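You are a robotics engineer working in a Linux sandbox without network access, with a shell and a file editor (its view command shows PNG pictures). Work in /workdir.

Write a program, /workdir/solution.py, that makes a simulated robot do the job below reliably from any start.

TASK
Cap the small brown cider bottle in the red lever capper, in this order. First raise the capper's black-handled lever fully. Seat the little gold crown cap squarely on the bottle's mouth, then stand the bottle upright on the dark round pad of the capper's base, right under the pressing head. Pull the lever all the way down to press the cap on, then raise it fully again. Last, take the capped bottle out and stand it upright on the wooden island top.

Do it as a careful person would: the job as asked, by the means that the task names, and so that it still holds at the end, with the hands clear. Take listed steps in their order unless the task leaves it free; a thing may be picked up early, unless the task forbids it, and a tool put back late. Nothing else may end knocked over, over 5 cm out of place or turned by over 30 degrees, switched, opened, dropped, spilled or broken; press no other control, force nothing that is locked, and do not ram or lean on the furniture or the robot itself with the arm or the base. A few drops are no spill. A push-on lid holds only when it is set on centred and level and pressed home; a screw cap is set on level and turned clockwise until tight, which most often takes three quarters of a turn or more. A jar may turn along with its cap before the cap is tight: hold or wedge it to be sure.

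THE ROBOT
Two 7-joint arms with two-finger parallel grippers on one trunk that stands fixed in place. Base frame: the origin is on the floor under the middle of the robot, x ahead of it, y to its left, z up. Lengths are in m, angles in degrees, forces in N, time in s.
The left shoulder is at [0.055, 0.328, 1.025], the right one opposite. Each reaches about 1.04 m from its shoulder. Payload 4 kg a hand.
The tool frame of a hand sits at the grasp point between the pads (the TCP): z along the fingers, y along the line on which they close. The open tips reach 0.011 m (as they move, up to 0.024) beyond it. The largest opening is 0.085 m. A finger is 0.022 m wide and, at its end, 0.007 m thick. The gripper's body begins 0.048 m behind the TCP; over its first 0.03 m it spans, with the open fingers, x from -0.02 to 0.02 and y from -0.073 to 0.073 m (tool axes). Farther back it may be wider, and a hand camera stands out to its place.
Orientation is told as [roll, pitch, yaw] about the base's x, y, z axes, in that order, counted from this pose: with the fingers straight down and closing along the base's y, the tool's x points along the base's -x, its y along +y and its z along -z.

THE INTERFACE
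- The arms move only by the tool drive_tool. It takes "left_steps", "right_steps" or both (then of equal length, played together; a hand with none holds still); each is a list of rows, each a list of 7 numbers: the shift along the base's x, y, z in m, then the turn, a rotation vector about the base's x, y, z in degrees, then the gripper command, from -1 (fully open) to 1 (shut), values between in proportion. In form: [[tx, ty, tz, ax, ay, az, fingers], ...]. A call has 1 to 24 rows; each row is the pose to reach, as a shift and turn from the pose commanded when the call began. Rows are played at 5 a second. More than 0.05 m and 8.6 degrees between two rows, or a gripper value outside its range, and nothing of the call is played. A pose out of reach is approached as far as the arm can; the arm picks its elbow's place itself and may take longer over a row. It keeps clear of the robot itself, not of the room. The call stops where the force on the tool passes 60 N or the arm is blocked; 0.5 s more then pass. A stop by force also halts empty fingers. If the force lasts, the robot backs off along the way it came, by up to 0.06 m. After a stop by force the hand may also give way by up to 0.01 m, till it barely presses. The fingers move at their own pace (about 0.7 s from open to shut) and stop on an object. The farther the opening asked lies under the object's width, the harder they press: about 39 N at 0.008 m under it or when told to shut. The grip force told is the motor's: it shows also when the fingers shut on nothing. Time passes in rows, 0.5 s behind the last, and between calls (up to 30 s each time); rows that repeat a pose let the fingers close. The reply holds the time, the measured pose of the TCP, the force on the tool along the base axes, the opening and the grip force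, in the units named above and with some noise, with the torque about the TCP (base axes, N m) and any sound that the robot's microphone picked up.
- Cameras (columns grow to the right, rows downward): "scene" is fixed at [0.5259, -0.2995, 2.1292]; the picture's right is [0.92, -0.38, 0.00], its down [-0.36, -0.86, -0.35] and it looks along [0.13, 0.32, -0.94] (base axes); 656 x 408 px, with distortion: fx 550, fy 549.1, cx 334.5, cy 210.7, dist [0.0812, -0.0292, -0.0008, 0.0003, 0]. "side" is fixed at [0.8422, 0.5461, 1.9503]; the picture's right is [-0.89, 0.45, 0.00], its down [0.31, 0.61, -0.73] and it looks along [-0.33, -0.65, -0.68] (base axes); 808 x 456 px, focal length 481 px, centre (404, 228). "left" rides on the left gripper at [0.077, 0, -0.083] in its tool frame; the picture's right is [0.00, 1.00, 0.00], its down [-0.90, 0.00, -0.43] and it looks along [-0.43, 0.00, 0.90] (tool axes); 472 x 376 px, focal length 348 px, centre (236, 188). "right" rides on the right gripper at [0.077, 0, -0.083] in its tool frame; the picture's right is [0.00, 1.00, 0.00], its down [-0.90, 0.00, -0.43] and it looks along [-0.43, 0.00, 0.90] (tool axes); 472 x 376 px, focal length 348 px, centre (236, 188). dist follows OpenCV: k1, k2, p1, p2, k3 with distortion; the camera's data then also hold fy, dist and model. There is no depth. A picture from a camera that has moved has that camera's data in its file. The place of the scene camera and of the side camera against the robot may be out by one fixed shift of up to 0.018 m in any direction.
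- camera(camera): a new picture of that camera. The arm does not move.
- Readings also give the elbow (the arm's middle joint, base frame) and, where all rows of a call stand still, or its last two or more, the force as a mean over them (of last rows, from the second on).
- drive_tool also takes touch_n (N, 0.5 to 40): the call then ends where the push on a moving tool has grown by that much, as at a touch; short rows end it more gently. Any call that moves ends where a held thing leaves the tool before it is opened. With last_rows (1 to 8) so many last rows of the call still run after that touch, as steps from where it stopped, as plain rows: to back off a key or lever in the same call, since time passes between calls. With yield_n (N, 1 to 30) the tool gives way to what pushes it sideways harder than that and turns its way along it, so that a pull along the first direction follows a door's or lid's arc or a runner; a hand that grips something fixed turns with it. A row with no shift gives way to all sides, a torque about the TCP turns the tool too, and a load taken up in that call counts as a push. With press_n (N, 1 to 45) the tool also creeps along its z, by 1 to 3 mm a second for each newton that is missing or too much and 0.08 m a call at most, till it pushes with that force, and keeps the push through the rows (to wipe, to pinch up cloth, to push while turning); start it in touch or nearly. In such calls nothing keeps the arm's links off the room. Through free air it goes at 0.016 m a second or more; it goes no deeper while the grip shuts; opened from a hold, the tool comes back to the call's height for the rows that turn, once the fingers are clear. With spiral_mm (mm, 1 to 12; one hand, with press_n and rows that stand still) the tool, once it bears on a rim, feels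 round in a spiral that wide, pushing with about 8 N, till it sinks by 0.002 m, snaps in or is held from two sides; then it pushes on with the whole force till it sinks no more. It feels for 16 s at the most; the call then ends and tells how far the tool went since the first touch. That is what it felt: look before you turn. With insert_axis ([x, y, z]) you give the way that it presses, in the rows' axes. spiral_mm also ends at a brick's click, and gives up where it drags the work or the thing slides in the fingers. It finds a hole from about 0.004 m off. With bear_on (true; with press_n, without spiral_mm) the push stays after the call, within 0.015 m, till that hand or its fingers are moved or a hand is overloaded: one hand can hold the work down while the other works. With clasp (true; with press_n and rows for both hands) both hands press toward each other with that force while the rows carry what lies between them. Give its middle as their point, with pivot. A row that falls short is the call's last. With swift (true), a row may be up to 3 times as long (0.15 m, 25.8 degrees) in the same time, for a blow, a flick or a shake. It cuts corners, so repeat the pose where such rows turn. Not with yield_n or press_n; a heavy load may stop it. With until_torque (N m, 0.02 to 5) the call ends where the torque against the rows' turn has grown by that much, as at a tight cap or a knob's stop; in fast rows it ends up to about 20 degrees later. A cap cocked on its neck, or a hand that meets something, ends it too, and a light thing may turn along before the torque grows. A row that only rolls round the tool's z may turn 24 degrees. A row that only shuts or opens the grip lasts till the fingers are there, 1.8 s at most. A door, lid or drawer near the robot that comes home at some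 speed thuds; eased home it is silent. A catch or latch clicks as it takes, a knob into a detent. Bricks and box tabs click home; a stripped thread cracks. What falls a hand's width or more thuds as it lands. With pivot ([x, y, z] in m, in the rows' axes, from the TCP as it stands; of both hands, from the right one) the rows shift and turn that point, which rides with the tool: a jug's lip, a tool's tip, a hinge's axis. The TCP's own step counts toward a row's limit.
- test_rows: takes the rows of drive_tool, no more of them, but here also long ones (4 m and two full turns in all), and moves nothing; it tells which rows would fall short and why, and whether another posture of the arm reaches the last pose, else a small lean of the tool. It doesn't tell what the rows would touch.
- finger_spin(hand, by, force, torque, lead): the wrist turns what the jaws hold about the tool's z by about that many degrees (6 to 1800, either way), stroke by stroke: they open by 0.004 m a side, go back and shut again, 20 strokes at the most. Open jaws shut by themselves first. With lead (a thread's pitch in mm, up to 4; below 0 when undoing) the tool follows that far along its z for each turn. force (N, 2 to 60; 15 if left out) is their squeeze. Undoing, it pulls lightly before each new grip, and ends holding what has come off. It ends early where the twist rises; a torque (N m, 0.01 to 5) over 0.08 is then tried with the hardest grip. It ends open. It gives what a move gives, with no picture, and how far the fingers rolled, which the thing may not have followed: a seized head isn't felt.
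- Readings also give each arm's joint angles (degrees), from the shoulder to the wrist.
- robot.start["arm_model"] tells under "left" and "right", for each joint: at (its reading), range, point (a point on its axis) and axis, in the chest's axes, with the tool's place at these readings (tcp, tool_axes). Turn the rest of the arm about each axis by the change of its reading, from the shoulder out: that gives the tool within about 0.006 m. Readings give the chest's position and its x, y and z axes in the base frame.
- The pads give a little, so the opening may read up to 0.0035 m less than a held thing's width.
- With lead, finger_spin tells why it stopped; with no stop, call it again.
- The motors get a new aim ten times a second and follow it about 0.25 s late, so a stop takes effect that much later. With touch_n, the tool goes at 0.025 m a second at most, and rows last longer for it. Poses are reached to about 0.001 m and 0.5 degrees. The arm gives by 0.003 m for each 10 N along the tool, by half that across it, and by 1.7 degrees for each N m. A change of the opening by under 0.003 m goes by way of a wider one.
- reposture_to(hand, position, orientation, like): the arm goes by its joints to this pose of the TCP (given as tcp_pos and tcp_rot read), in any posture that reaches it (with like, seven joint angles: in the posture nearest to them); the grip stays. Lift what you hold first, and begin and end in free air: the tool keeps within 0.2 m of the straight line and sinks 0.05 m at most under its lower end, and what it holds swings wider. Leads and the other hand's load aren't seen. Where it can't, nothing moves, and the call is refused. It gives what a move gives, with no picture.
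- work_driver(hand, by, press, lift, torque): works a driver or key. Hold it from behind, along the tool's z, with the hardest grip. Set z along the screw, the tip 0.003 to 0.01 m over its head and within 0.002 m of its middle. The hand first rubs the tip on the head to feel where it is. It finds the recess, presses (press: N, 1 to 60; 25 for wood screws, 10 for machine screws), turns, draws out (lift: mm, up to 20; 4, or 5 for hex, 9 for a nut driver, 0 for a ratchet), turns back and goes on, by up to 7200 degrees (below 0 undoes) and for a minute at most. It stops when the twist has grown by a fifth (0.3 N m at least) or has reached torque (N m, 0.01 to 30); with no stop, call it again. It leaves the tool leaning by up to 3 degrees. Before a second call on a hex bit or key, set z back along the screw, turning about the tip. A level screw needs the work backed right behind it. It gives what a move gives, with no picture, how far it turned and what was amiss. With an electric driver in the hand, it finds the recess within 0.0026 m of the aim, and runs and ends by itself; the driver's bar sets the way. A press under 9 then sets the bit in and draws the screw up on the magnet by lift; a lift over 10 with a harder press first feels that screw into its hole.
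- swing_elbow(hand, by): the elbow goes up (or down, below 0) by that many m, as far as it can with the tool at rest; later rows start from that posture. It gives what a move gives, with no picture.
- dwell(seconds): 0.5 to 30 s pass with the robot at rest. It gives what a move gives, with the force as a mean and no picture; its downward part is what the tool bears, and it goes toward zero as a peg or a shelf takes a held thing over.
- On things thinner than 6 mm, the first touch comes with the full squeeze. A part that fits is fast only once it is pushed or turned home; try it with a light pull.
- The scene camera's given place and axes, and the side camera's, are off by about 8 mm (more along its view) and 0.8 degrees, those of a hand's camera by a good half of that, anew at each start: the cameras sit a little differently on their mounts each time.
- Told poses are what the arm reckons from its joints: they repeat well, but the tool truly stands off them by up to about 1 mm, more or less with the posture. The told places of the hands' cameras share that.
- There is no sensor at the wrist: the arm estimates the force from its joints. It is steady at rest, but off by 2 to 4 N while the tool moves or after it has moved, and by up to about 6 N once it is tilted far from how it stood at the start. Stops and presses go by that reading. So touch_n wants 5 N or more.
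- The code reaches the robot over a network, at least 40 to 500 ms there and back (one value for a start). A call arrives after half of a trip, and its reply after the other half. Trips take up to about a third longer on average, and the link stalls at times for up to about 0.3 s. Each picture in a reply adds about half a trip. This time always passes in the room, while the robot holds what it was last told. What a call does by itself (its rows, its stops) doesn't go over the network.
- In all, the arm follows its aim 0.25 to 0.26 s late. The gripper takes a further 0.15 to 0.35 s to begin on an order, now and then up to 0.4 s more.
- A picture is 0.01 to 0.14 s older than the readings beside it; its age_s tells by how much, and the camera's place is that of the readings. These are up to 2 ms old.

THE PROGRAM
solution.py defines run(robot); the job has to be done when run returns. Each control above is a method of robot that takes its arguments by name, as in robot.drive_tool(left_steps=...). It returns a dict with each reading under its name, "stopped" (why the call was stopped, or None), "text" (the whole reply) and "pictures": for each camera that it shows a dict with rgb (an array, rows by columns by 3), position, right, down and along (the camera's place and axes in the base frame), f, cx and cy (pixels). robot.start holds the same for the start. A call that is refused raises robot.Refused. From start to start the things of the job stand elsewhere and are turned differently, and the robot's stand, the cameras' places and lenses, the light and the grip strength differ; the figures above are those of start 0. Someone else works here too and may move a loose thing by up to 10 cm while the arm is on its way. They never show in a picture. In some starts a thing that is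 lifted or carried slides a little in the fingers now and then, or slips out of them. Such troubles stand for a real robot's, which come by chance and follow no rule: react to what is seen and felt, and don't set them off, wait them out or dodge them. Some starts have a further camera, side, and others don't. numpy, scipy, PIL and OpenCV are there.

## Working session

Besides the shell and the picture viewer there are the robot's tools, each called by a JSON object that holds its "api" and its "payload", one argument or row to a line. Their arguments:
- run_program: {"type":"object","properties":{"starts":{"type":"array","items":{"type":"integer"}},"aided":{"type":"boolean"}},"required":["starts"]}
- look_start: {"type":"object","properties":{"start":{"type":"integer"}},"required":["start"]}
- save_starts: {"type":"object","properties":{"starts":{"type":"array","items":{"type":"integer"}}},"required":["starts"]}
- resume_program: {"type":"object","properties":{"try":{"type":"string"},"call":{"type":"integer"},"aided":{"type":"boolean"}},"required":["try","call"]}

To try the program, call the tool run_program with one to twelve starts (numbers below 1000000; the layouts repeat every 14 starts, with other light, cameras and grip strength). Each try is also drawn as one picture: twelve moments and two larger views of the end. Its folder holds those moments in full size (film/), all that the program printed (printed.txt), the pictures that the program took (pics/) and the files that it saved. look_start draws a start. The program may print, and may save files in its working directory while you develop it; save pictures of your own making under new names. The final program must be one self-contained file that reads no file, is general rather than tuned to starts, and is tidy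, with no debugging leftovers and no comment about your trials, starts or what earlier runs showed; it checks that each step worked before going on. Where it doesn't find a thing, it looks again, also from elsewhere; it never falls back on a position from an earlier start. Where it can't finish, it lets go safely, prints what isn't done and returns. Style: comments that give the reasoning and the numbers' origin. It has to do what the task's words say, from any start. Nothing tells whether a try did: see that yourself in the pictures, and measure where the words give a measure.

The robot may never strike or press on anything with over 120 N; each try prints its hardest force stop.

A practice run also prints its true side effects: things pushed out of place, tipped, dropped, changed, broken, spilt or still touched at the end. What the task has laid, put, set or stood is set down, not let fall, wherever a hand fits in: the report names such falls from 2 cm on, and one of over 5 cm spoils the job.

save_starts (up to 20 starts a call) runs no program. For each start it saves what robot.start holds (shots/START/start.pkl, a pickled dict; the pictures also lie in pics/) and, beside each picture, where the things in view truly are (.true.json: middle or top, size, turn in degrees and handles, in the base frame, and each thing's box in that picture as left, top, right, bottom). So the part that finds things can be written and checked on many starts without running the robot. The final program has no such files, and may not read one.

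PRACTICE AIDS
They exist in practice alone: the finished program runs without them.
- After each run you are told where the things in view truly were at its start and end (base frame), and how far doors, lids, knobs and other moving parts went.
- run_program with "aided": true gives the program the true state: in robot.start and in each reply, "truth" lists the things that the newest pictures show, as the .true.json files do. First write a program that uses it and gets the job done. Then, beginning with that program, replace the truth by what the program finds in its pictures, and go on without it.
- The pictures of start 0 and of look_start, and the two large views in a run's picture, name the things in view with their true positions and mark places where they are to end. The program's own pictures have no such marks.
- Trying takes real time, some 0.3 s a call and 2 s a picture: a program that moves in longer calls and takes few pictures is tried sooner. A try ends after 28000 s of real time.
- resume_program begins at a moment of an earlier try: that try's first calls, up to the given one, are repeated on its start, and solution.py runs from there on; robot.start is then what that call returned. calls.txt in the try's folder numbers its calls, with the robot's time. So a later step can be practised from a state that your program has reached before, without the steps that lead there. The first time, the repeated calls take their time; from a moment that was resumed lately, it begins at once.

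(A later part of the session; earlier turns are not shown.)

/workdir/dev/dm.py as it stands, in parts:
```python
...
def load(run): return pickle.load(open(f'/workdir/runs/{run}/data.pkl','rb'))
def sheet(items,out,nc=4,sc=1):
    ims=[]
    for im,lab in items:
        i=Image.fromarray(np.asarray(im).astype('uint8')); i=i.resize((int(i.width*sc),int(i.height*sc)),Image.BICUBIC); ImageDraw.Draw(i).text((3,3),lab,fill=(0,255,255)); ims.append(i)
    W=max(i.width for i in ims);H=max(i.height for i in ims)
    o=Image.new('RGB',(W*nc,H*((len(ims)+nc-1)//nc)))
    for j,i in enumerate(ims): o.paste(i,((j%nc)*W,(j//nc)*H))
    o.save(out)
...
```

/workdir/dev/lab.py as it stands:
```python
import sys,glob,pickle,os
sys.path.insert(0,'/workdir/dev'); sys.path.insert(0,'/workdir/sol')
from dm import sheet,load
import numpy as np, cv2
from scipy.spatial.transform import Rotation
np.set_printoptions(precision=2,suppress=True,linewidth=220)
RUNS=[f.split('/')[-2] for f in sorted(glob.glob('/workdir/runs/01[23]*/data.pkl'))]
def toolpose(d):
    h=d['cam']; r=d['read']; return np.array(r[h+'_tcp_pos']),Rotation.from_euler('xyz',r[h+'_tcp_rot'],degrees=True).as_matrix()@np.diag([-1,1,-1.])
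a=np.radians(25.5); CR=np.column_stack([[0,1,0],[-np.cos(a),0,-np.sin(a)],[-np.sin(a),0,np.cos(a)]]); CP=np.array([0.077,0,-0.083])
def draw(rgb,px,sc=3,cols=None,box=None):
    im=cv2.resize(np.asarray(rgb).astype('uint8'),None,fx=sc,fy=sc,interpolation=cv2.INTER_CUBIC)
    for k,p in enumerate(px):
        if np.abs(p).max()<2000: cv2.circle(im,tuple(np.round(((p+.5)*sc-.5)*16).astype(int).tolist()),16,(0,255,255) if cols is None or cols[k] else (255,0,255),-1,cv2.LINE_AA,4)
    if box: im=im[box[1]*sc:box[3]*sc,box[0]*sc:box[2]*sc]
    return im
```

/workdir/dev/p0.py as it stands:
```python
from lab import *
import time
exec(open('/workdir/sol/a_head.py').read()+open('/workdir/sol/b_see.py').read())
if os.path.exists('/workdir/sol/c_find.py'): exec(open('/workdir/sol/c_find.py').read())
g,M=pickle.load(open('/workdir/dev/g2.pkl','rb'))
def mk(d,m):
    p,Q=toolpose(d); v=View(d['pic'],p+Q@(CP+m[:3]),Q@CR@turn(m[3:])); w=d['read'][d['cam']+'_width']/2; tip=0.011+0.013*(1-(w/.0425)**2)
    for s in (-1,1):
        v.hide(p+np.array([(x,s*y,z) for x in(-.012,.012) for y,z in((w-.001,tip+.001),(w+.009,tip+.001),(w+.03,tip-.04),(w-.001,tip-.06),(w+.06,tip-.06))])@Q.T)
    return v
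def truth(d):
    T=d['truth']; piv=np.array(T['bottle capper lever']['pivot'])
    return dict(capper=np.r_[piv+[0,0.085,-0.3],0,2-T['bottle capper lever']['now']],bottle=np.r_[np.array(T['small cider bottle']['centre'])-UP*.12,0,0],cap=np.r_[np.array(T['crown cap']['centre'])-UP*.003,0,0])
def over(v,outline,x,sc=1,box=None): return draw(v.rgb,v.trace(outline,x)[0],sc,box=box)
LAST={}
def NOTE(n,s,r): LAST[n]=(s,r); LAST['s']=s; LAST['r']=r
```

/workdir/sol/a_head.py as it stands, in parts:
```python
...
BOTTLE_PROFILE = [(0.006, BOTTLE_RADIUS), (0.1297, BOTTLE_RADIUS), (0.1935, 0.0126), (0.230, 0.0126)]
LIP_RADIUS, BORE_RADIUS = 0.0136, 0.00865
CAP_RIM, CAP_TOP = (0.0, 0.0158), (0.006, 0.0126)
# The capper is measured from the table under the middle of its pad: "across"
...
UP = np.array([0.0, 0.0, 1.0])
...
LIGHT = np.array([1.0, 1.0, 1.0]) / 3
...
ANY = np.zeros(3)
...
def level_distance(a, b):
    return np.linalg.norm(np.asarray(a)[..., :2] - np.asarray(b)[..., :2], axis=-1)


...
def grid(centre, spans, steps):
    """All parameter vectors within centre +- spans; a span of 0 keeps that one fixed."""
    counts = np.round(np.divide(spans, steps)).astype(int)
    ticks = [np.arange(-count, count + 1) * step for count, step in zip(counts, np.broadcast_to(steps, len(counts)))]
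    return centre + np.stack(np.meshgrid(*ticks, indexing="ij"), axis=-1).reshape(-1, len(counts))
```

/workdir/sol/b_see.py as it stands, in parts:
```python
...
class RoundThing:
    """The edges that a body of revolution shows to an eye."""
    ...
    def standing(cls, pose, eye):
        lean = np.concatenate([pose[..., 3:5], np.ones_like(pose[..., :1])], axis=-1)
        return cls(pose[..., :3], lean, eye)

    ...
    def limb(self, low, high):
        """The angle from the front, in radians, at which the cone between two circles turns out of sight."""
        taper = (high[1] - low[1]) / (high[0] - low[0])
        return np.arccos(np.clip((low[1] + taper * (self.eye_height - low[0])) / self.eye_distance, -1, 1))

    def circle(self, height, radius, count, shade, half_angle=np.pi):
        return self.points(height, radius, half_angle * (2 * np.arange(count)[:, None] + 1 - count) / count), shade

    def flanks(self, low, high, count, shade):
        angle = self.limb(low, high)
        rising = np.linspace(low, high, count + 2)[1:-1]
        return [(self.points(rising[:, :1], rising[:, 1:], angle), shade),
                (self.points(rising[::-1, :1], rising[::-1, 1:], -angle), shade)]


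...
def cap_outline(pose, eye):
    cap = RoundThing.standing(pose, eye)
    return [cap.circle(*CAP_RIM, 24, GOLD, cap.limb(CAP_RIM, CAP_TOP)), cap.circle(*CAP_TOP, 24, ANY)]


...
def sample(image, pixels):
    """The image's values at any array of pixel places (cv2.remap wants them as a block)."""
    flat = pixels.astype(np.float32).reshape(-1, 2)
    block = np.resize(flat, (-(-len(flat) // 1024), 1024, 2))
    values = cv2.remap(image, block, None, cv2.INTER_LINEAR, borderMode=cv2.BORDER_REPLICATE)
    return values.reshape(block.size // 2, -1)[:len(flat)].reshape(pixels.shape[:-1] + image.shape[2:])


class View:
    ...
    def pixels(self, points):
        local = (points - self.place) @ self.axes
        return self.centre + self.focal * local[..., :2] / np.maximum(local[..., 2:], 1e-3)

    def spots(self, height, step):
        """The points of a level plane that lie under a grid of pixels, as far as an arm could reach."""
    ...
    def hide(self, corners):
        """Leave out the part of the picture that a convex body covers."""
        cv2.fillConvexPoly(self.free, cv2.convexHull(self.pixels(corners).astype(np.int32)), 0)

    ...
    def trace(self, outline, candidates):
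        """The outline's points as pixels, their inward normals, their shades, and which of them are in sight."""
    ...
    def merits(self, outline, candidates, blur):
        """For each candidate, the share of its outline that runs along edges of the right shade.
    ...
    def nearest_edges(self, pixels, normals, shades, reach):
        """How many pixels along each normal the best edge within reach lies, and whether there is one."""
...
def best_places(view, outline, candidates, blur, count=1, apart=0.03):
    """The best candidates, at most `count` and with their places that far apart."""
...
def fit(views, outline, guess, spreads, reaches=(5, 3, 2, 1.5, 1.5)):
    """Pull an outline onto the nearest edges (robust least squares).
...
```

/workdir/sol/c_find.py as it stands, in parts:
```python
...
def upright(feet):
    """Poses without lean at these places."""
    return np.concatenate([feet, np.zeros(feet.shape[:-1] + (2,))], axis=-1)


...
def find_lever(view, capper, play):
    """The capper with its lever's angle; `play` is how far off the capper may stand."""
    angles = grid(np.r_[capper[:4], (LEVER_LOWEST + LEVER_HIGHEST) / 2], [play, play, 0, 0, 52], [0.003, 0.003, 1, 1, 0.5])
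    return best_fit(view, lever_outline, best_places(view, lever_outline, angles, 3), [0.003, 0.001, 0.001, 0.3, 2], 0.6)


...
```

View /tmp/s1.png

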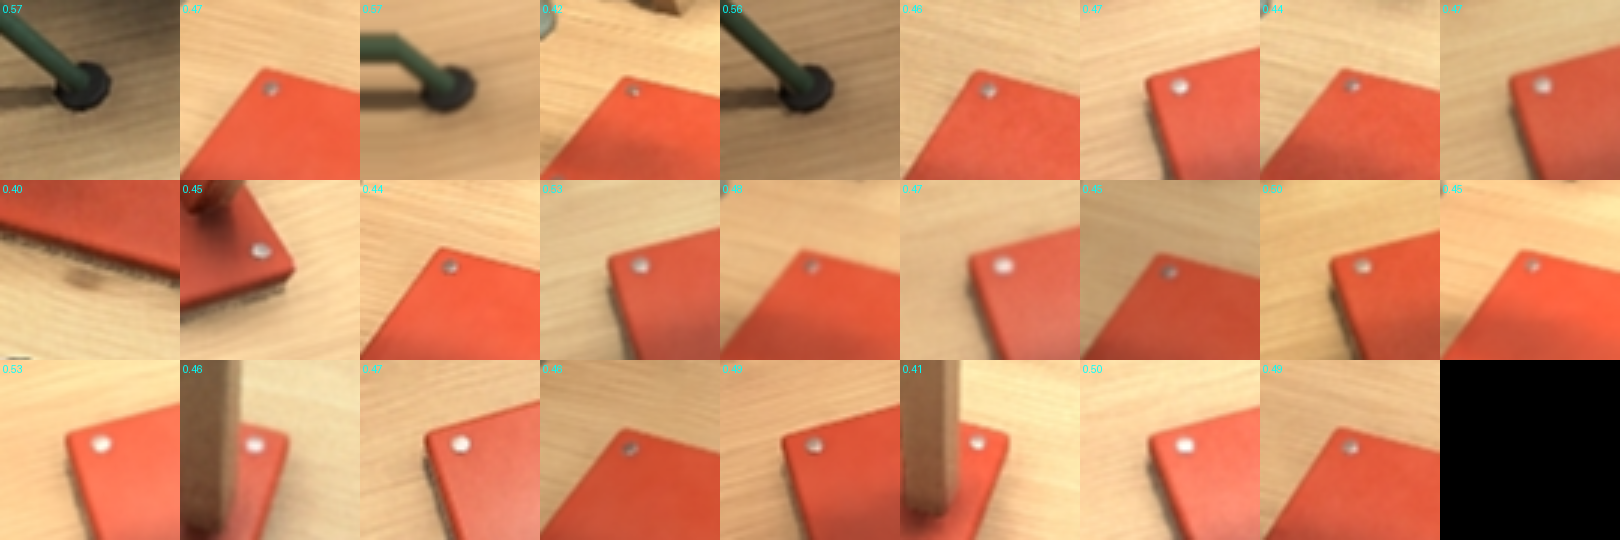

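```bash
cd /workdir/dev && cat > p3.py <<'E'
from p0 import *
def anyo(pose,eye):
    c=RoundThing.standing(pose,eye); return [c.circle(*CAP_RIM,24,ANY,c.limb(CAP_RIM,CAP_TOP)),c.circle(*CAP_TOP,24,ANY)]
def anyo2(pose,eye):
    c=RoundThing.standing(pose,eye); return [c.circle(*CAP_RIM,24,np.array([0,0,-1.]),c.limb(CAP_RIM,CAP_TOP)),c.circle(*CAP_TOP,24,ANY)]
it=[]
for run in RUNS:
    D=load(run); out=run
    for h,tag in (('left','survey'),('right','survey'),('left','cap_far')):
        d=[d for d in D if d['cam']==h and d['tag']==tag][0]; v=mk(d,M[run,h]); T=truth(d)
        b=RoundThing.standing(T['bottle'],v.place); v.hide(np.vstack([b.circle(z,r+.004,12,ANY)[0] for z,r in((0,.03),(.13,.03),(.245,.016))]))
        cs=upright(v.spots(.86,2)); cs=cs[cs[:,0]>0.53]
        t=RoundThing.standing(cs,v.place); col=sample(v.rgb,v.pixels(t.circle(.006,.009,8,ANY)[0])); r,g_,b=col.transpose(2,0,1)
        ok=((g_>0.65*r)&(r>0.93*b)&(r>0.35*np.median(r))).all(1); cs=cs[ok]
        near=level_distance(cs,T['cap'])<0.005; far=level_distance(cs,T['cap'])>0.03
        out+=' |'
        for k,m in enumerate((v.merits(cap_outline,cs,1.2),v.merits(cap_outline,cs,0.7),v.merits(anyo,cs,0.7),v.merits(anyo2,cs,0.7))):
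            out+=f"  {m[near].max() if near.any() else 0:.2f}/{m[far].max():.2f}"
            if k==3 and tag=='survey': it.append((cv2.resize(cv2.getRectSubPix(v.rgb.astype('uint8'),(60,60),tuple(v.pixels(cs[far][m[far].argmax(),:3]).astype(float))),(180,180)),f'{m[far].max():.2f}'))
    print(out)
sheet(it,'/tmp/s1.png',9)
E
python p3.py
```

```text
012_start109 |  0.00/0.46  0.00/0.41  0.00/0.61  0.00/0.34 |  0.61/0.51  0.58/0.40  0.56/0.50  0.57/0.46 |  1.00/0.07  1.00/0.07  1.00/0.22  1.00/0.09
012_start119 |  0.66/0.43  0.68/0.37  0.69/0.47  0.68/0.38 |  0.31/0.49  0.33/0.36  0.36/0.44  0.34/0.42 |  1.00/0.19  1.00/0.17  1.00/0.35  1.00/0.17
012_start122 |  0.88/0.37  0.87/0.31  0.83/0.49  0.84/0.31 |  0.91/0.49  0.91/0.40  0.91/0.47  0.92/0.46 |  1.00/0.18  0.99/0.14  0.99/0.20  1.00/0.16
013_start140 |  0.48/0.48  0.59/0.45  0.79/0.47  0.61/0.45 |  0.81/0.48  0.84/0.40  0.83/0.46  0.82/0.43 |  1.00/0.12  1.00/0.10  1.00/0.27  1.00/0.13
013_start141 |  0.38/0.42  0.49/0.40  0.74/0.46  0.56/0.40 |  0.00/0.51  0.00/0.42  0.00/0.50  0.00/0.47 |  1.00/0.07  1.00/0.06  1.00/0.22  1.00/0.07
013_start142 |  0.55/0.44  0.59/0.42  0.92/0.53  0.61/0.39 |  0.00/0.48  0.00/0.35  0.00/0.45  0.00/0.39 |  1.00/0.11  1.00/0.08  1.00/0.22  1.00/0.10
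013_start143 |  0.50/0.44  0.50/0.49  0.80/0.45  0.53/0.45 |  0.45/0.55  0.42/0.45  0.43/0.56  0.42/0.49 |  1.00/0.15  1.00/0.10  1.00/0.18  1.00/0.12
013_start144 |  0.65/0.40  0.64/0.38  0.68/0.56  0.63/0.38 |  0.89/0.51  0.89/0.40  0.87/0.49  0.89/0.46 |  1.00/0.15  0.99/0.13  0.99/0.23  1.00/0.13
013_start145 |  0.67/0.39  0.68/0.49  0.76/0.45  0.67/0.41 |  0.95/0.48  0.94/0.39  0.94/0.49  0.95/0.48 |  1.00/0.17  1.00/0.11  1.00/0.18  1.00/0.13
013_start146 |  0.41/0.25  0.51/0.23  0.70/0.45  0.58/0.28 |  0.00/0.55  0.00/0.43  0.00/0.56  0.00/0.48 |  1.00/0.11  1.00/0.09  1.00/0.21  1.00/0.10
013_start149 |  0.52/0.36  0.62/0.23  0.77/0.43  0.63/0.28 |  0.00/0.50  0.00/0.36  0.00/0.52  0.00/0.40 |  1.00/0.13  0.98/0.11  0.96/0.22  0.99/0.12
013_start152 |  0.50/0.40  0.54/0.34  0.85/0.39  0.55/0.39 |  0.00/0.46  0.00/0.37  0.00/0.49  0.00/0.44 |  1.00/0.15  1.00/0.10  1.00/0.20  1.00/0.12
013_start153 |  0.61/0.41  0.68/0.32  0.72/0.56  0.75/0.34 |  0.94/0.49  0.93/0.37  0.92/0.46  0.93/0.44 |  1.00/0.14  0.99/0.12  0.99/0.21  1.00/0.12
```

View /tmp/s1.png

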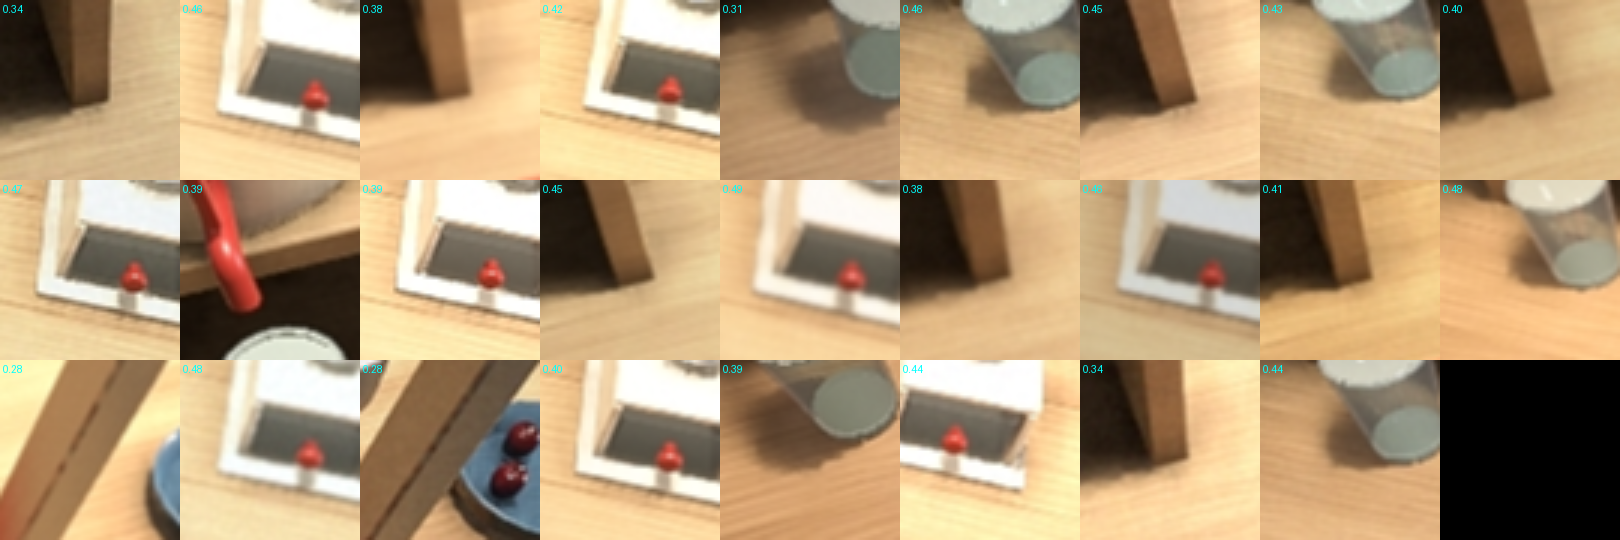

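```bash
cd /workdir && sed -i 's/cap.circle(\*CAP_RIM, 24, GOLD, cap.limb/cap.circle(*CAP_RIM, 24, ANY, cap.limb/' sol/b_see.py && cd dev && cat > p4.py <<'E'
from p0 import *
rng=np.random.default_rng(0)
def track(v,outline,x,spans,spreads,pix=2.):
    dist=np.linalg.norm(x[:3]+UP*(0.24 if outline is mouth_outline else 0.12 if outline is bottle_outline else 0)-v.place); step=pix*dist/v.focal
    gs=best_places(v,outline,grid(x,spans,step),pix*0.75)
    return fit([v],outline,gs[0],spreads,(3,2,2,1.5,1.5))
S=np.array([1e3,1e3,1e3,57.3,57.3]); R={}
for run in RUNS:
    D=load(run)
    for d in D:
        t=d['tag']; h=d['cam']; T=truth(d); v=mk(d,M[run,h]); jobs=[]
        if t in('cap_far','cap_near','cap_at'): jobs+=[('cap',cap_outline,'cap',[.012,.012,0,0,0],[.003,.003,.003,.05,.05])]
        if t in('cap_held','mouth_near','seat'): jobs+=[('cap',cap_outline,'cap',[.008,.008,0,0,0],[.003,.003,.003,.1,.1])]
        if t=='seated': jobs+=[('cap',cap_outline,'cap',[.012,.012,0,0,0],[.003,.003,0,.1,.1])]
        if t in('mouth_far','mouth_near'): jobs+=[('mouth',mouth_outline,'bottle',[.012,.012,0,0,0],[.003,.003,0,0,0])]
        if h=='right' and t[:3] in('in_','out'):
            if t.endswith(('held','over')): jobs+=[('bottle',bottle_outline,'bottle',[0]*5,[.003,.003,.003,.03,.03])]
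            else: jobs+=[('bottle',bottle_outline,'bottle',[.012,.012,0,0,0],[.003,.003,0,0,0])]
            if t.endswith(('far','near0','after')): jobs+=[('cap',cap_outline,'cap',[.008,.008,0,0,0],[.003,.003,.001,.1,.1])]
        for name,o,k,sp,sd in jobs:
            x=T[k]+np.r_[rng.uniform(-1,1,2)*max(sp[0]*.7,.001),0,0,0]; r,s=track(v,o,x,sp,sd); R.setdefault((t,name),[]).append(np.r_[(r-T[k])*S,s])
        if t=='pad':
            r,s=fit([v],plate_outline,T['capper']+[.002,.002,0,.5,0],[.01,.01,0.001,3,0]); R.setdefault((t,'plate'),[]).append(np.r_[(r-T['capper'])*[1e3,1e3,1e3,1,1],s])
        if t[:5]=='lever':
            find_lever(v,T['capper']+[.002,.001,0,0,0],0.006); R.setdefault((t,'lever'),[]).append(np.r_[(LAST['r']-T['capper'])*[1e3,1e3,1e3,1,1],LAST['s']])
np.set_printoptions(precision=1)
for k,r in R.items():
    r=np.array(r); print(f'{k[0]:10s} {k[1]:6s} mean',r[:,:5].mean(0),'sd',r[:,:5].std(0),'max',np.abs(r[:,:5]).max(0),f'sup {r[:,5].min():.2f} {r[:,5].mean():.2f}')
E
python p4.py
```

```text
lever_pre  lever  mean [ 0.1  0.3 -0.1 -0.  -0. ] sd [0.6 0.7 0.4 0.1 0.1] max [1.3 2.  1.  0.2 0.1] sup 0.73 0.82
lever_top  lever  mean [ 0.  -0.6  0.1 -0.  -0.2] sd [0.3 0.5 0.4 0.  0.1] max [0.7 1.5 1.  0.1 0.3] sup 0.88 0.92
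cap_far    cap    mean [ 0.3 -0.1  1.4  1.  -1.1] sd [0.4 0.8 0.7 0.8 0.8] max [1.7 1.4 2.6 2.2 2. ] sup 1.00 1.00
cap_near   cap    mean [ 0.1 -0.1  0.8  0.7 -1.5] sd [0.4 0.7 0.8 1.  0.8] max [1.  1.5 2.  2.  3.1] sup 0.88 0.94
cap_at     cap    mean [ 0.2 -0.1  1.2 -0.5 -0.9] sd [0.4 0.8 0.9 0.9 0.6] max [1.4 1.5 2.7 3.1 1.8] sup 0.85 0.92
cap_held   cap    mean [ 0.3 -0.1  1.3 -0.8 -1.2] sd [0.5 0.8 0.9 1.2 0.8] max [1.5 1.8 2.2 5.  2.9] sup 0.78 0.88
mouth_far  mouth  mean [-0.1  0.1  0.   0.   0. ] sd [0.2 0.6 0.  0.  0. ] max [0.6 1.5 0.  0.  0. ] sup 0.96 0.99
mouth_near cap    mean [ 0.4  0.1  1.6 -0.4 -1.5] sd [0.4 0.7 0.9 0.9 1.2] max [1.1 1.4 3.3 2.1 3.3] sup 0.74 0.86
mouth_near mouth  mean [0.1 0.2 0.  0.  0. ] sd [0.3 0.7 0.  0.  0. ] max [0.7 1.4 0.  0.  0. ] sup 0.93 0.98
seat       cap    mean [ 0.4 -0.   1.3 -0.4 -1.9] sd [0.5 0.7 0.9 1.  0.7] max [1.4 1.5 2.9 1.9 3.1] sup 0.69 0.84
seated     cap    mean [ 0.1  0.1  0.   0.3 -1.1] sd [0.5 0.8 0.  1.8 1. ] max [1.3 2.  0.  4.3 3.7] sup 0.62 0.78
pad        plate  mean [ 0.9  0.  -0.1  0.   0. ] sd [0.3 0.6 0.3 0.1 0. ] max [1.4 1.5 0.4 0.3 0. ] sup 0.78 0.88
in_far     bottle mean [-0.3 -0.   0.   0.   0. ] sd [0.6 0.6 0.  0.  0. ] max [1.5 1.2 0.  0.  0. ] sup 0.76 0.83
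in_far     cap    mean [-0.6 -0.7  0.4 -0.5  0.3] sd [0.5 0.8 0.5 0.5 0.3] max [1.4 2.3 1.2 1.6 1. ] sup 0.83 0.91
in_near0   bottle mean [0.8 1.3 0.  0.  0. ] sd [1.  1.4 0.  0.  0. ] max [2.2 5.  0.  0.  0. ] sup 0.70 0.80
in_near0   cap    mean [-1.3 -1.   0.2 -0.2 -0.1] sd [0.8 0.9 0.4 0.2 0.3] max [2.5 2.  1.1 0.6 0.8] sup 0.83 0.93
in_near1   bottle mean [2.  3.2 0.  0.  0. ] sd [4.2 5.2 0.  0.  0. ] max [14.3 16.8  0.   0.   0. ] sup 0.34 0.64
in_near2   bottle mean [2.2 3.4 0.  0.  0. ] sd [2.6 3.5 0.  0.  0. ] max [ 7.7 10.6  0.   0.   0. ] sup 0.28 0.51
in_near3   bottle mean [0.7 1.6 0.  0.  0. ] sd [1.  1.1 0.  0.  0. ] max [2.3 3.5 0.  0.  0. ] sup 0.26 0.52
in_held    bottle mean [-0.1 -0.2 -0.4 -0.  -0. ] sd [1.2 1.3 1.3 0.7 0.8] max [2.5 2.1 2.7 1.8 1.6] sup 0.08 0.50
in_over    bottle mean [-1.1  0.4 -0.6  0.4 -0. ] sd [1.6 0.9 1.3 1.  0.3] max [4.4 2.  2.2 2.4 0.6] sup 0.42 0.67
in_after   bottle mean [-0.2  0.1  0.   0.   0. ] sd [1.1 0.5 0.  0.  0. ] max [2.8 1.3 0.  0.  0. ] sup 0.78 0.86
in_after   cap    mean [-0.7  0.3 -0.5 -0.4  0.1] sd [1.2 0.6 0.5 0.3 0.2] max [2.7 1.8 1.4 1.  0.6] sup 0.81 0.88
in_after2  bottle mean [-0.8  0.3  0.   0.   0. ] sd [1.1 0.5 0.  0.  0. ] max [2.9 1.7 0.  0.  0. ] sup 0.78 0.88
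lever_top2 lever  mean [ 0.  -0.7  0.2 -0.  -0.2] sd [0.3 0.6 0.4 0.  0.1] max [0.6 1.8 1.  0.1 0.3] sup 0.88 0.92
out_far    bottle mean [-0.3 -0.1  0.   0.   0. ] sd [0.8 0.5 0.  0.  0. ] max [2.  0.8 0.  0.  0. ] sup 0.81 0.88
out_far    cap    mean [-0.8  0.2  0.3 -0.9 -0.2] sd [0.7 0.5 0.4 0.3 0.3] max [1.7 1.1 0.8 1.2 0.8] sup 0.88 0.93
out_near0  bottle mean [ 0.3 -0.   0.   0.   0. ] sd [0.9 0.6 0.  0.  0. ] max [2.1 1.4 0.  0.  0. ] sup 0.76 0.85
out_near0  cap    mean [-0.6  0.3 -0.2 -0.6  0. ] sd [0.9 0.7 0.3 0.4 0.2] max [1.6 2.  0.7 1.7 0.4] sup 0.83 0.88
out_near1  bottle mean [-0.  -0.1  0.   0.   0. ] sd [1.7 0.8 0.  0.  0. ] max [5.5 1.9 0.  0.  0. ] sup 0.42 0.82
out_near2  bottle mean [ 0.4 -0.1  0.   0.   0. ] sd [1.9 0.9 0.  0.  0. ] max [4.8 2.3 0.  0.  0. ] sup 0.29 0.71
out_near3  bottle mean [ 0.8 -0.3  0.   0.   0. ] sd [1.2 0.9 0.  0.  0. ] max [2.2 1.5 0.  0.  0. ] sup 0.33 0.59
out_held   bottle mean [-0.3 -0.1 -0.8 -0.1  0.1] sd [2.5 0.7 1.9 1.3 0.3] max [5.1 1.5 4.6 2.9 0.9] sup 0.46 0.70
out_over   bottle mean [ 0.4  0.3 -0.4 -0.1 -0. ] sd [1.2 1.6 1.6 0.7 0.7] max [3.  4.7 3.3 1.5 1.9] sup 0.20 0.46
out_after  bottle mean [0.8 1.2 0.  0.  0. ] sd [1.2 1.9 0.  0.  0. ] max [3.  5.8 0.  0.  0. ] sup 0.56 0.75
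out_after  cap    mean [-2.  -1.6  0.1 -0.  -0. ] sd [1.3 0.9 0.6 0.3 0.4] max [4.2 3.4 1.1 0.6 0.8] sup 0.81 0.92
out_after2 bottle mean [-0.2 -0.2  0.   0.   0. ] sd [0.6 0.6 0.  0.  0. ] max [1.3 1.3 0.  0.  0. ] sup 0.73 0.82
```

```bash
cd /workdir && sed -i 's/CAP_RIM, CAP_TOP = (0.0, 0.0158), (0.006, 0.0126)/CAP_RIM, CAP_TOP = (0.0, 0.01595), (0.006, 0.0127)/' sol/a_head.py && cd dev && cat > t.py <<'E'
from p0 import *
it=[]
for run in RUNS[:2]+RUNS[4:5]:
    D=load(run)
    for tag in ('in_near0','in_near1','in_near3','out_over'):
        d=[d for d in D if d['cam']=='right' and d['tag']==tag][0]; v=mk(d,M[run,'right']); T=truth(d)
        it.append((over(v,bottle_outline,T['bottle'],2,box=(80,0,380,376)),run+tag))
sheet(it,'/tmp/s1.png',4,0.8)
E
python t.py
```

```text
(no output)
```

View /tmp/s1.png

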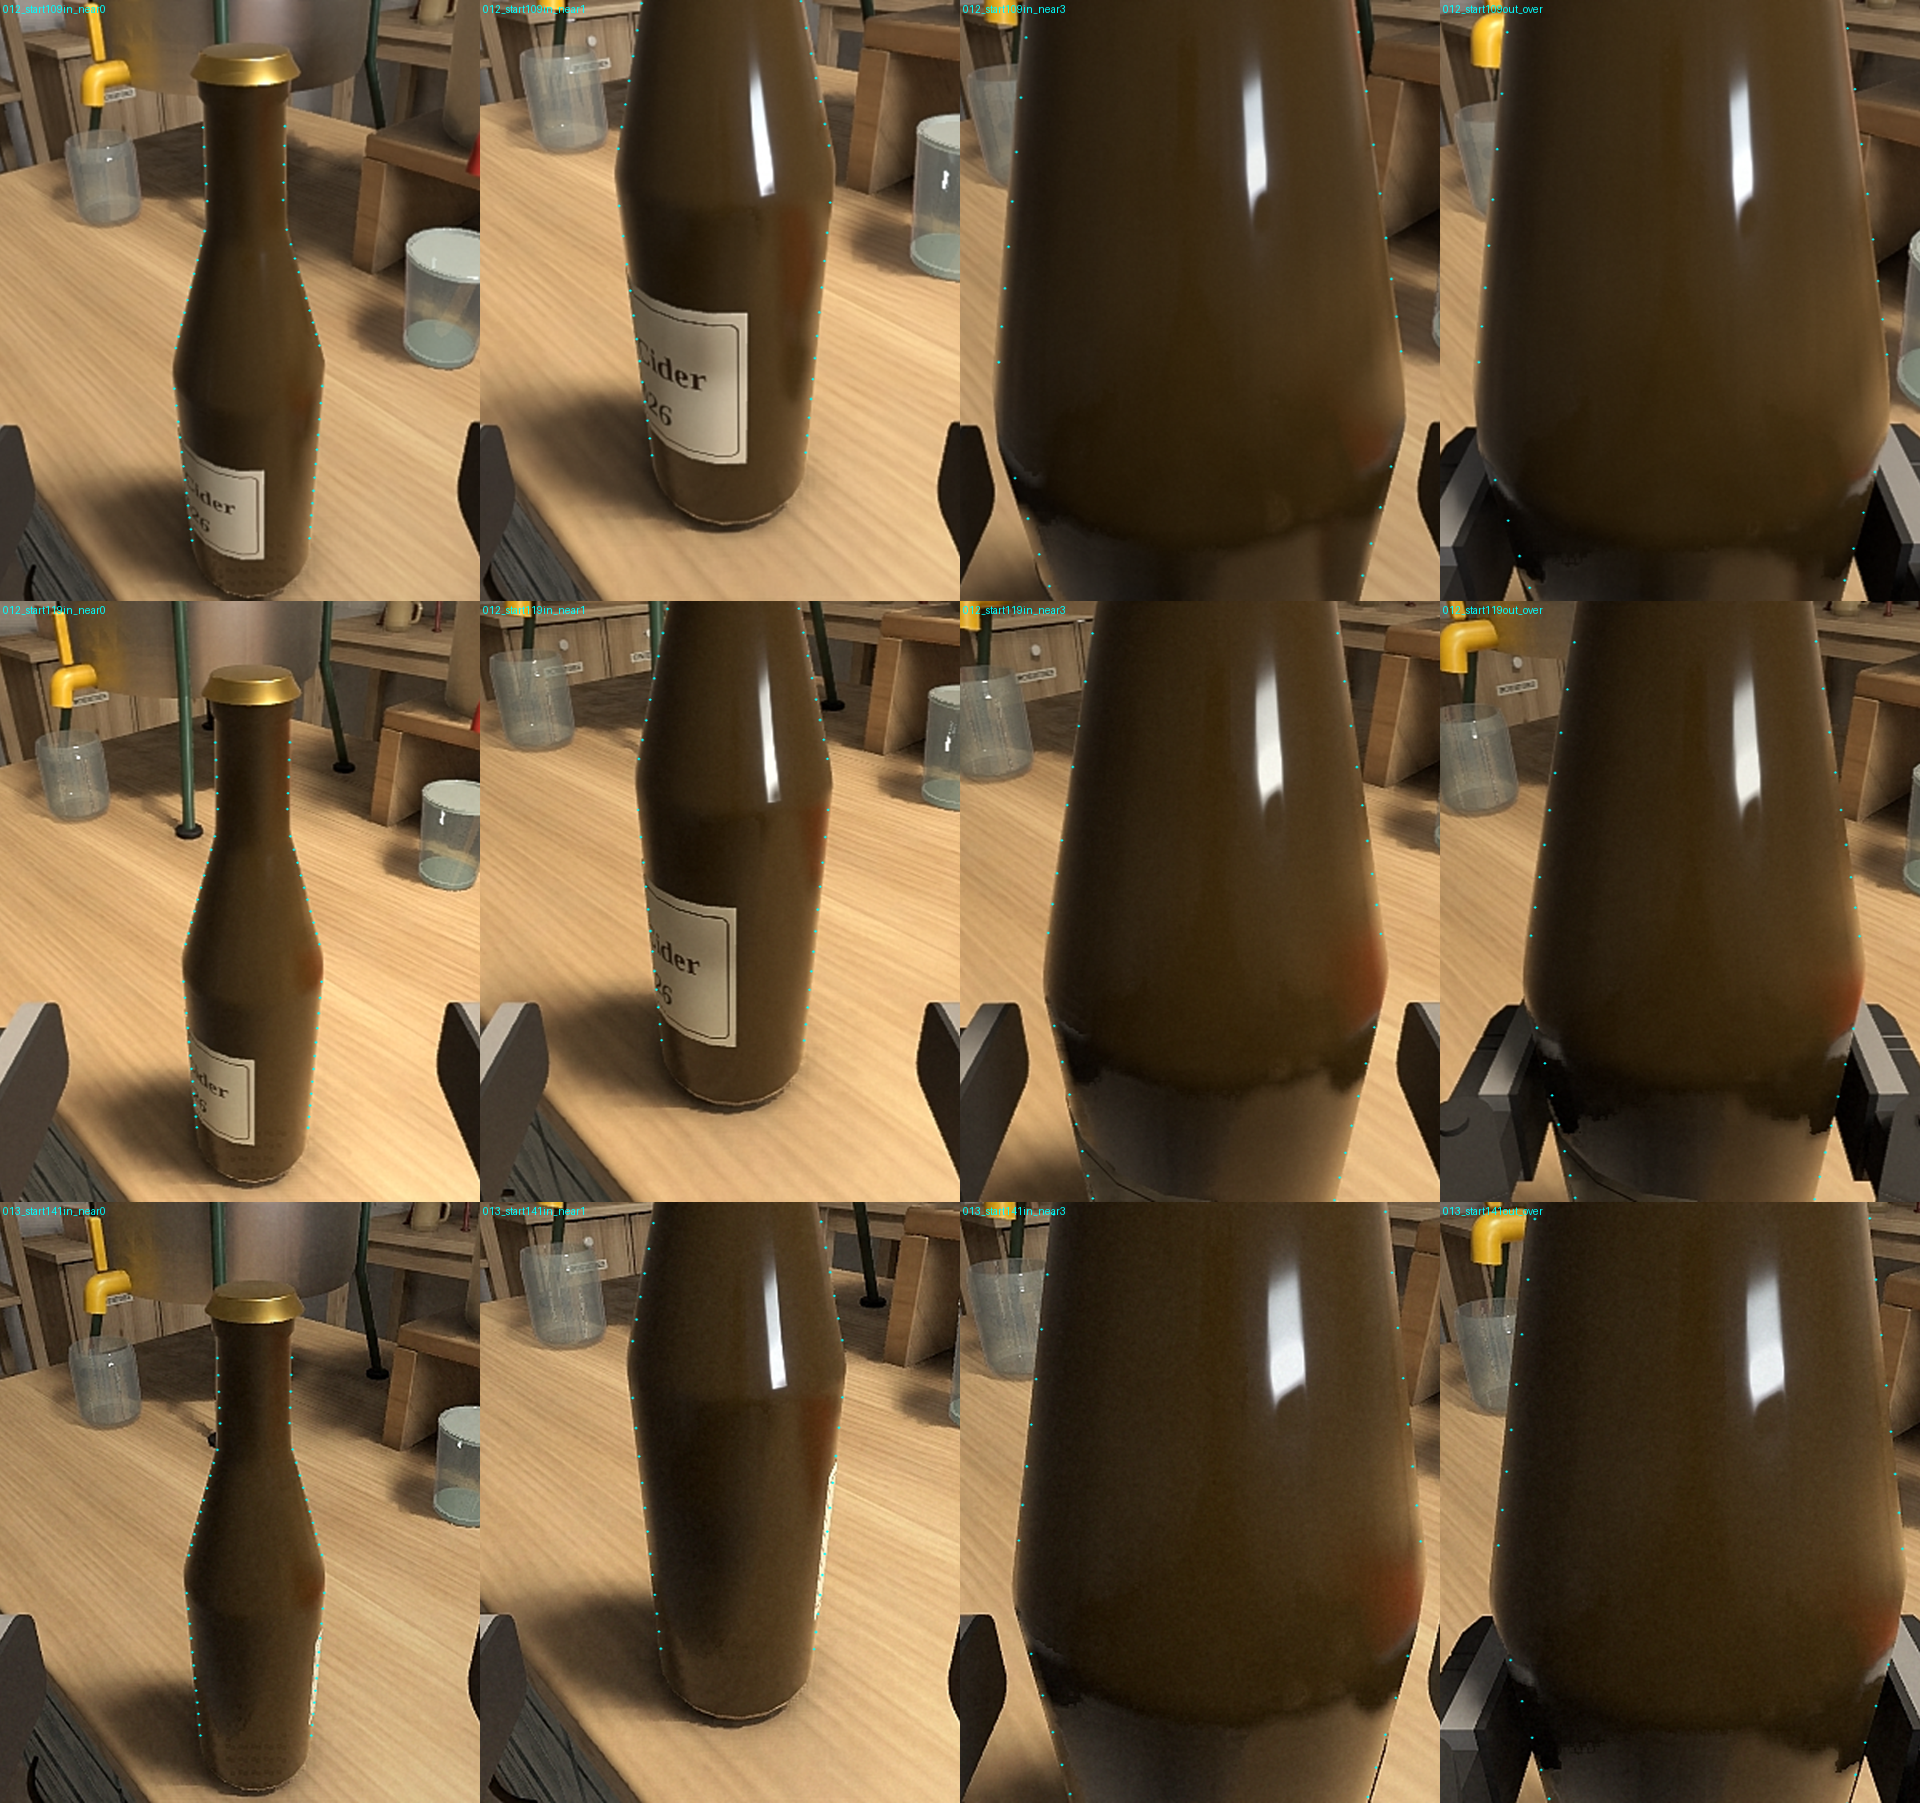

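```bash
cd /workdir/dev && cat > t.py <<'E'
from p0 import *
import matplotlib; matplotlib.use('Agg'); import matplotlib.pyplot as plt
fig,ax=plt.subplots(3,1,figsize=(14,10))
def dense(pose,eye):
    b=RoundThing.standing(pose,eye); return [e for lo,hi in zip(BOTTLE_PROFILE,BOTTLE_PROFILE[1:]) for e in b.flanks(lo,hi,30,-LIGHT)]
Z=np.concatenate([np.linspace(lo[0],hi[0],32)[1:-1] for lo,hi in zip(BOTTLE_PROFILE,BOTTLE_PROFILE[1:])])
A={0:[],1:[],2:[]}
for run in RUNS:
    for d in load(run):
        t=d['tag']
        if d['cam']=='right' and 'near' in t:
            v=mk(d,M[run,'right']); T=truth(d); px,n,sh,ok=v.trace(dense,T['bottle']); off,f=v.nearest_edges(px,n,sh,8); P=np.concatenate([p for p,_ in dense(T['bottle'],v.place)])
            off=np.where(f&ok,-off*((P-v.place)@v.axes[:,2])/v.focal*1e3,np.nan).reshape(3,2,30); A[(0,1,1,2)[int(t[-1])]].append(((off[:,0]+off[:,1,::-1])/2).ravel())
for k in A:
    a=np.array(A[k]); ax[k].plot(Z,a.T,'.',ms=2,c='grey'); ax[k].plot(Z,np.nanmedian(a,0),'r'); ax[k].set_ylim(-1.5,1.5); ax[k].grid()
plt.savefig('/tmp/s1.png',dpi=70)
E
python t.py 2>&1 | grep -v -i warn | tail -3
```

```text
    import matplotlib; matplotlib.use('Agg'); import matplotlib.pyplot as plt
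    ^^^^^^^^^^^^^^^^^
ModuleNotFoundError: No module named 'matplotlib'
```

View /tmp/s1.png

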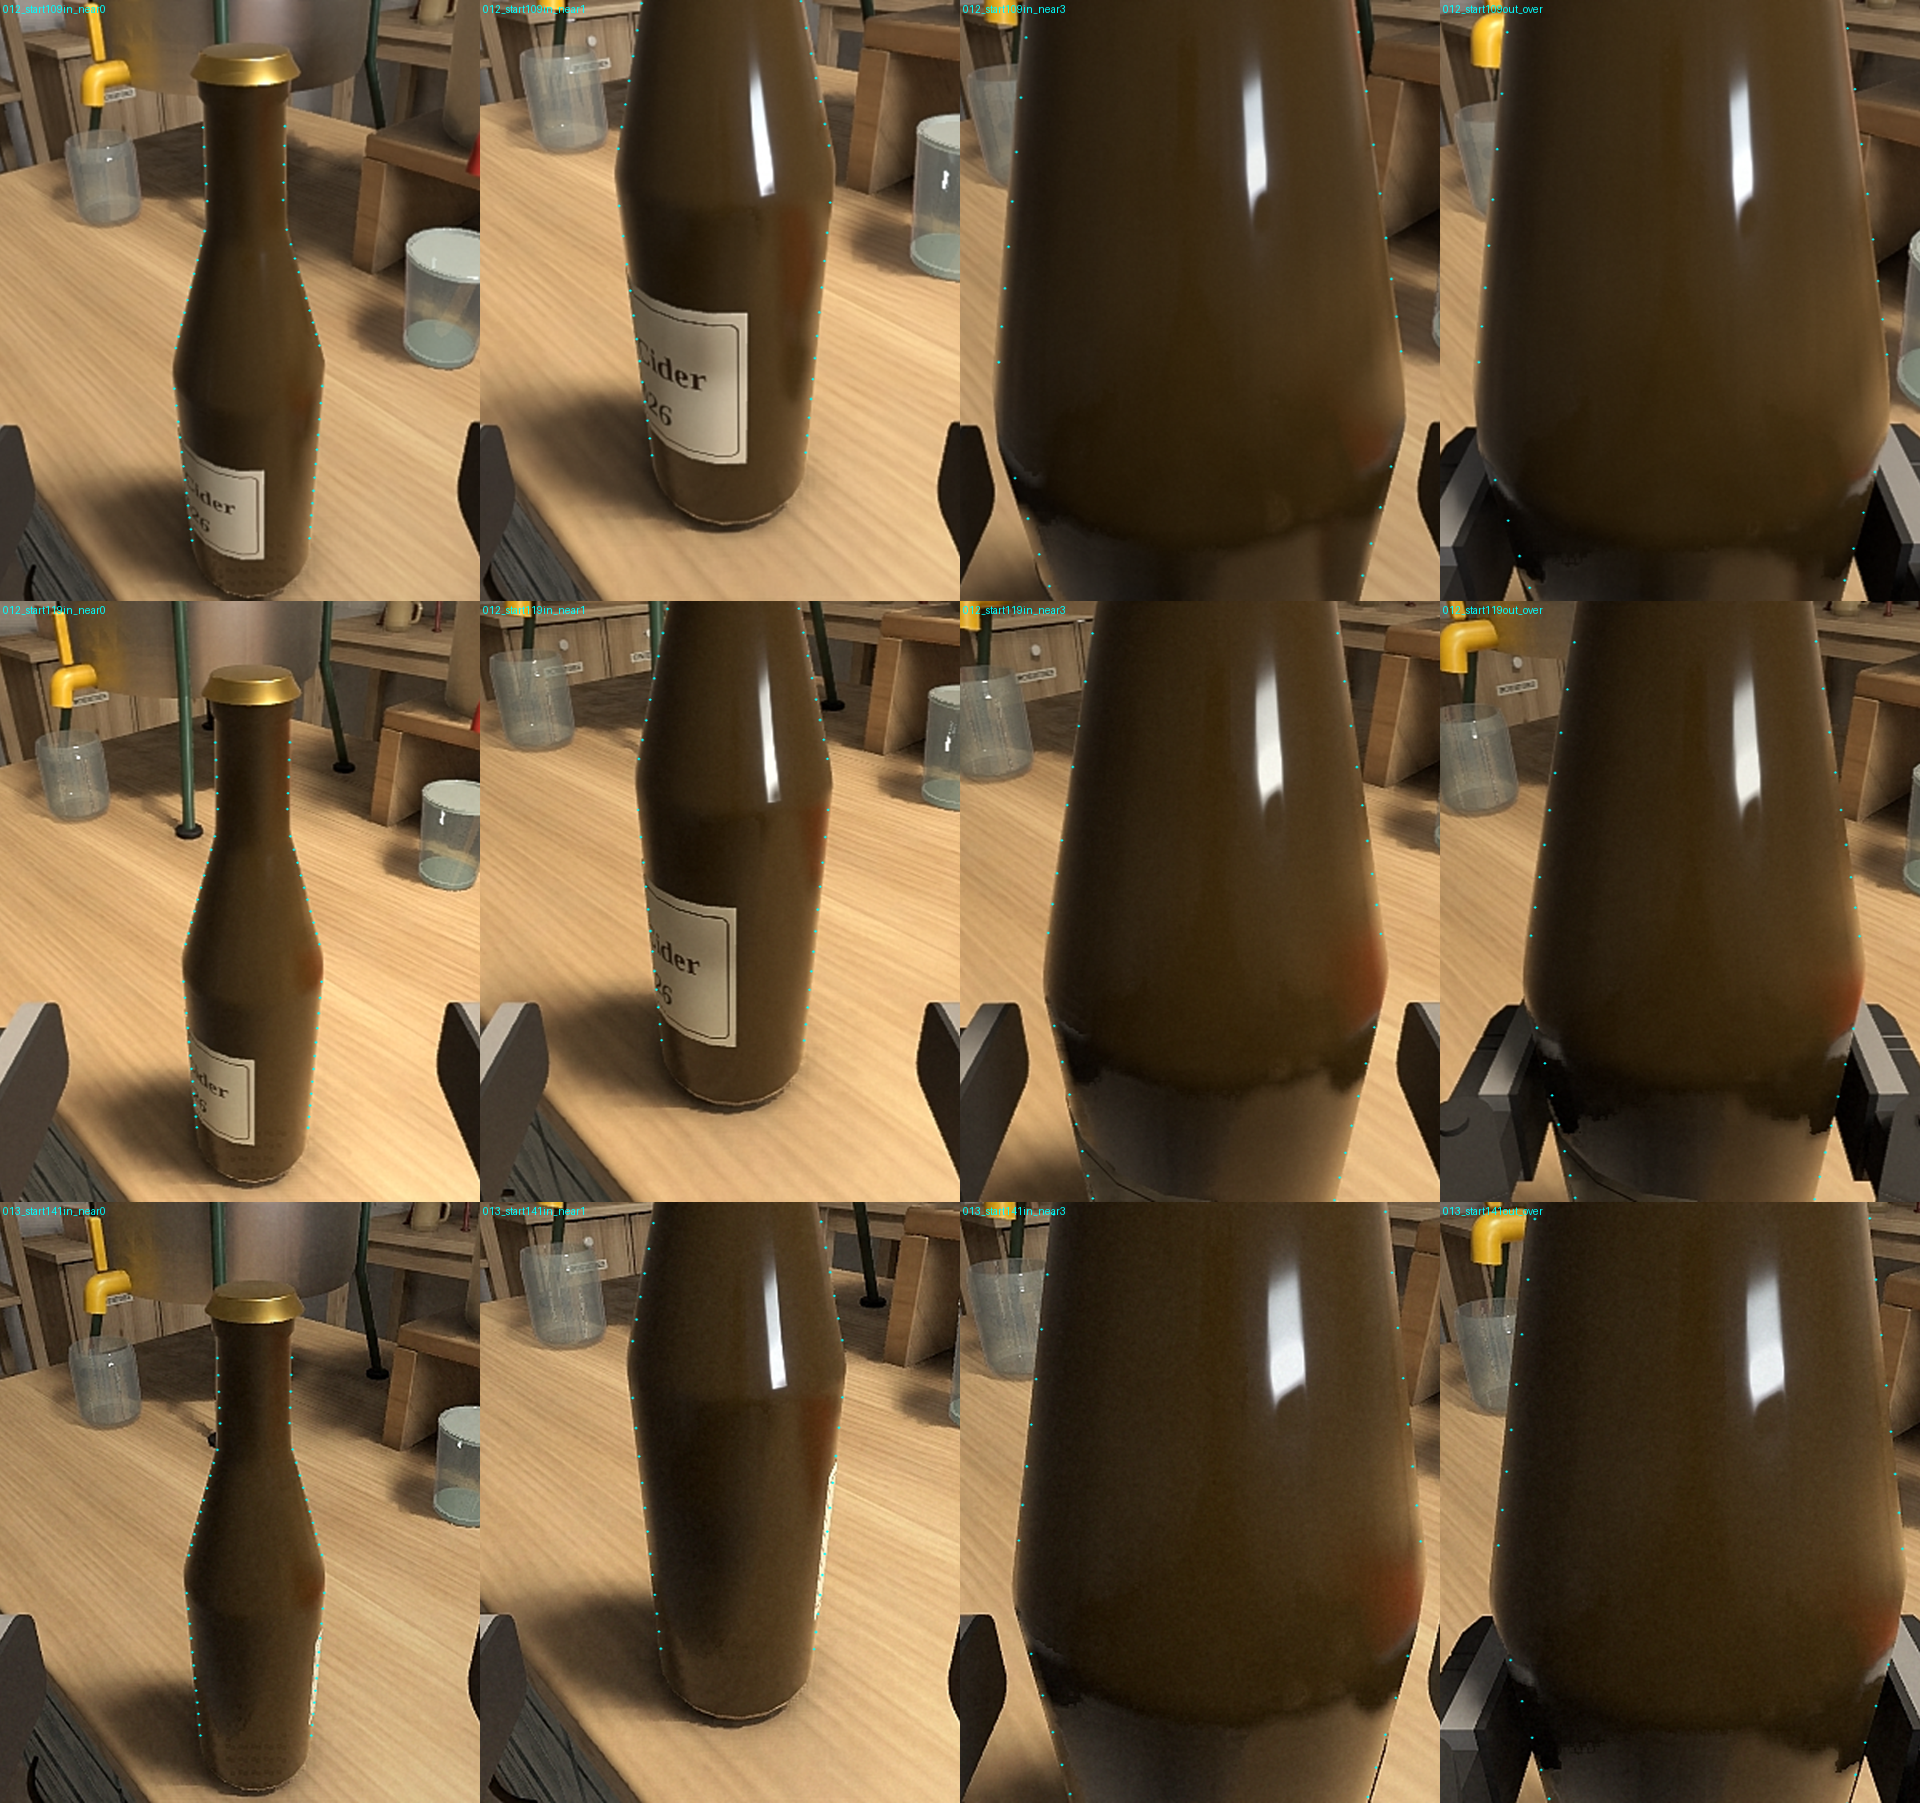

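```bash
cd /workdir/dev && sed -i '/matplotlib/d; /plt\./d; /^for k in A/,$d' t.py && cat >> t.py <<'E'
print((Z[::4]*1e3).round())
for k in A: print(np.nanmedian(np.array(A[k]),0)[::4])
E
python t.py 2>&1 | grep -v -i warn
```

```text
  for k in A: print(np.nanmedian(np.array(A[k]),0)[::4])
[ 10.  26.  42.  58.  74.  90. 106. 122. 136. 144. 152. 161. 169. 177. 185. 195. 199. 204. 209. 214. 218. 223. 228.]
[ 0.7  -0.56 -0.42 -0.54  0.15 -0.27 -0.03 -0.02 -0.01 -0.04 -0.01  0.03  0.07 -0.   -0.01  0.77  0.51  0.21 -0.06 -0.3  -0.53 -0.67 -0.82]
[-0.52 -0.31 -0.3   0.01  0.37  0.31  0.13  0.18  0.16 -0.04 -0.11 -0.04 -0.03 -0.1    nan   nan   nan   nan   nan   nan   nan   nan   nan]
[  nan   nan   nan   nan  0.48  0.58  0.39  0.43  0.13  0.18  0.17 -0.   -0.08 -0.06  0.21   nan   nan   nan   nan   nan   nan   nan   nan]
```

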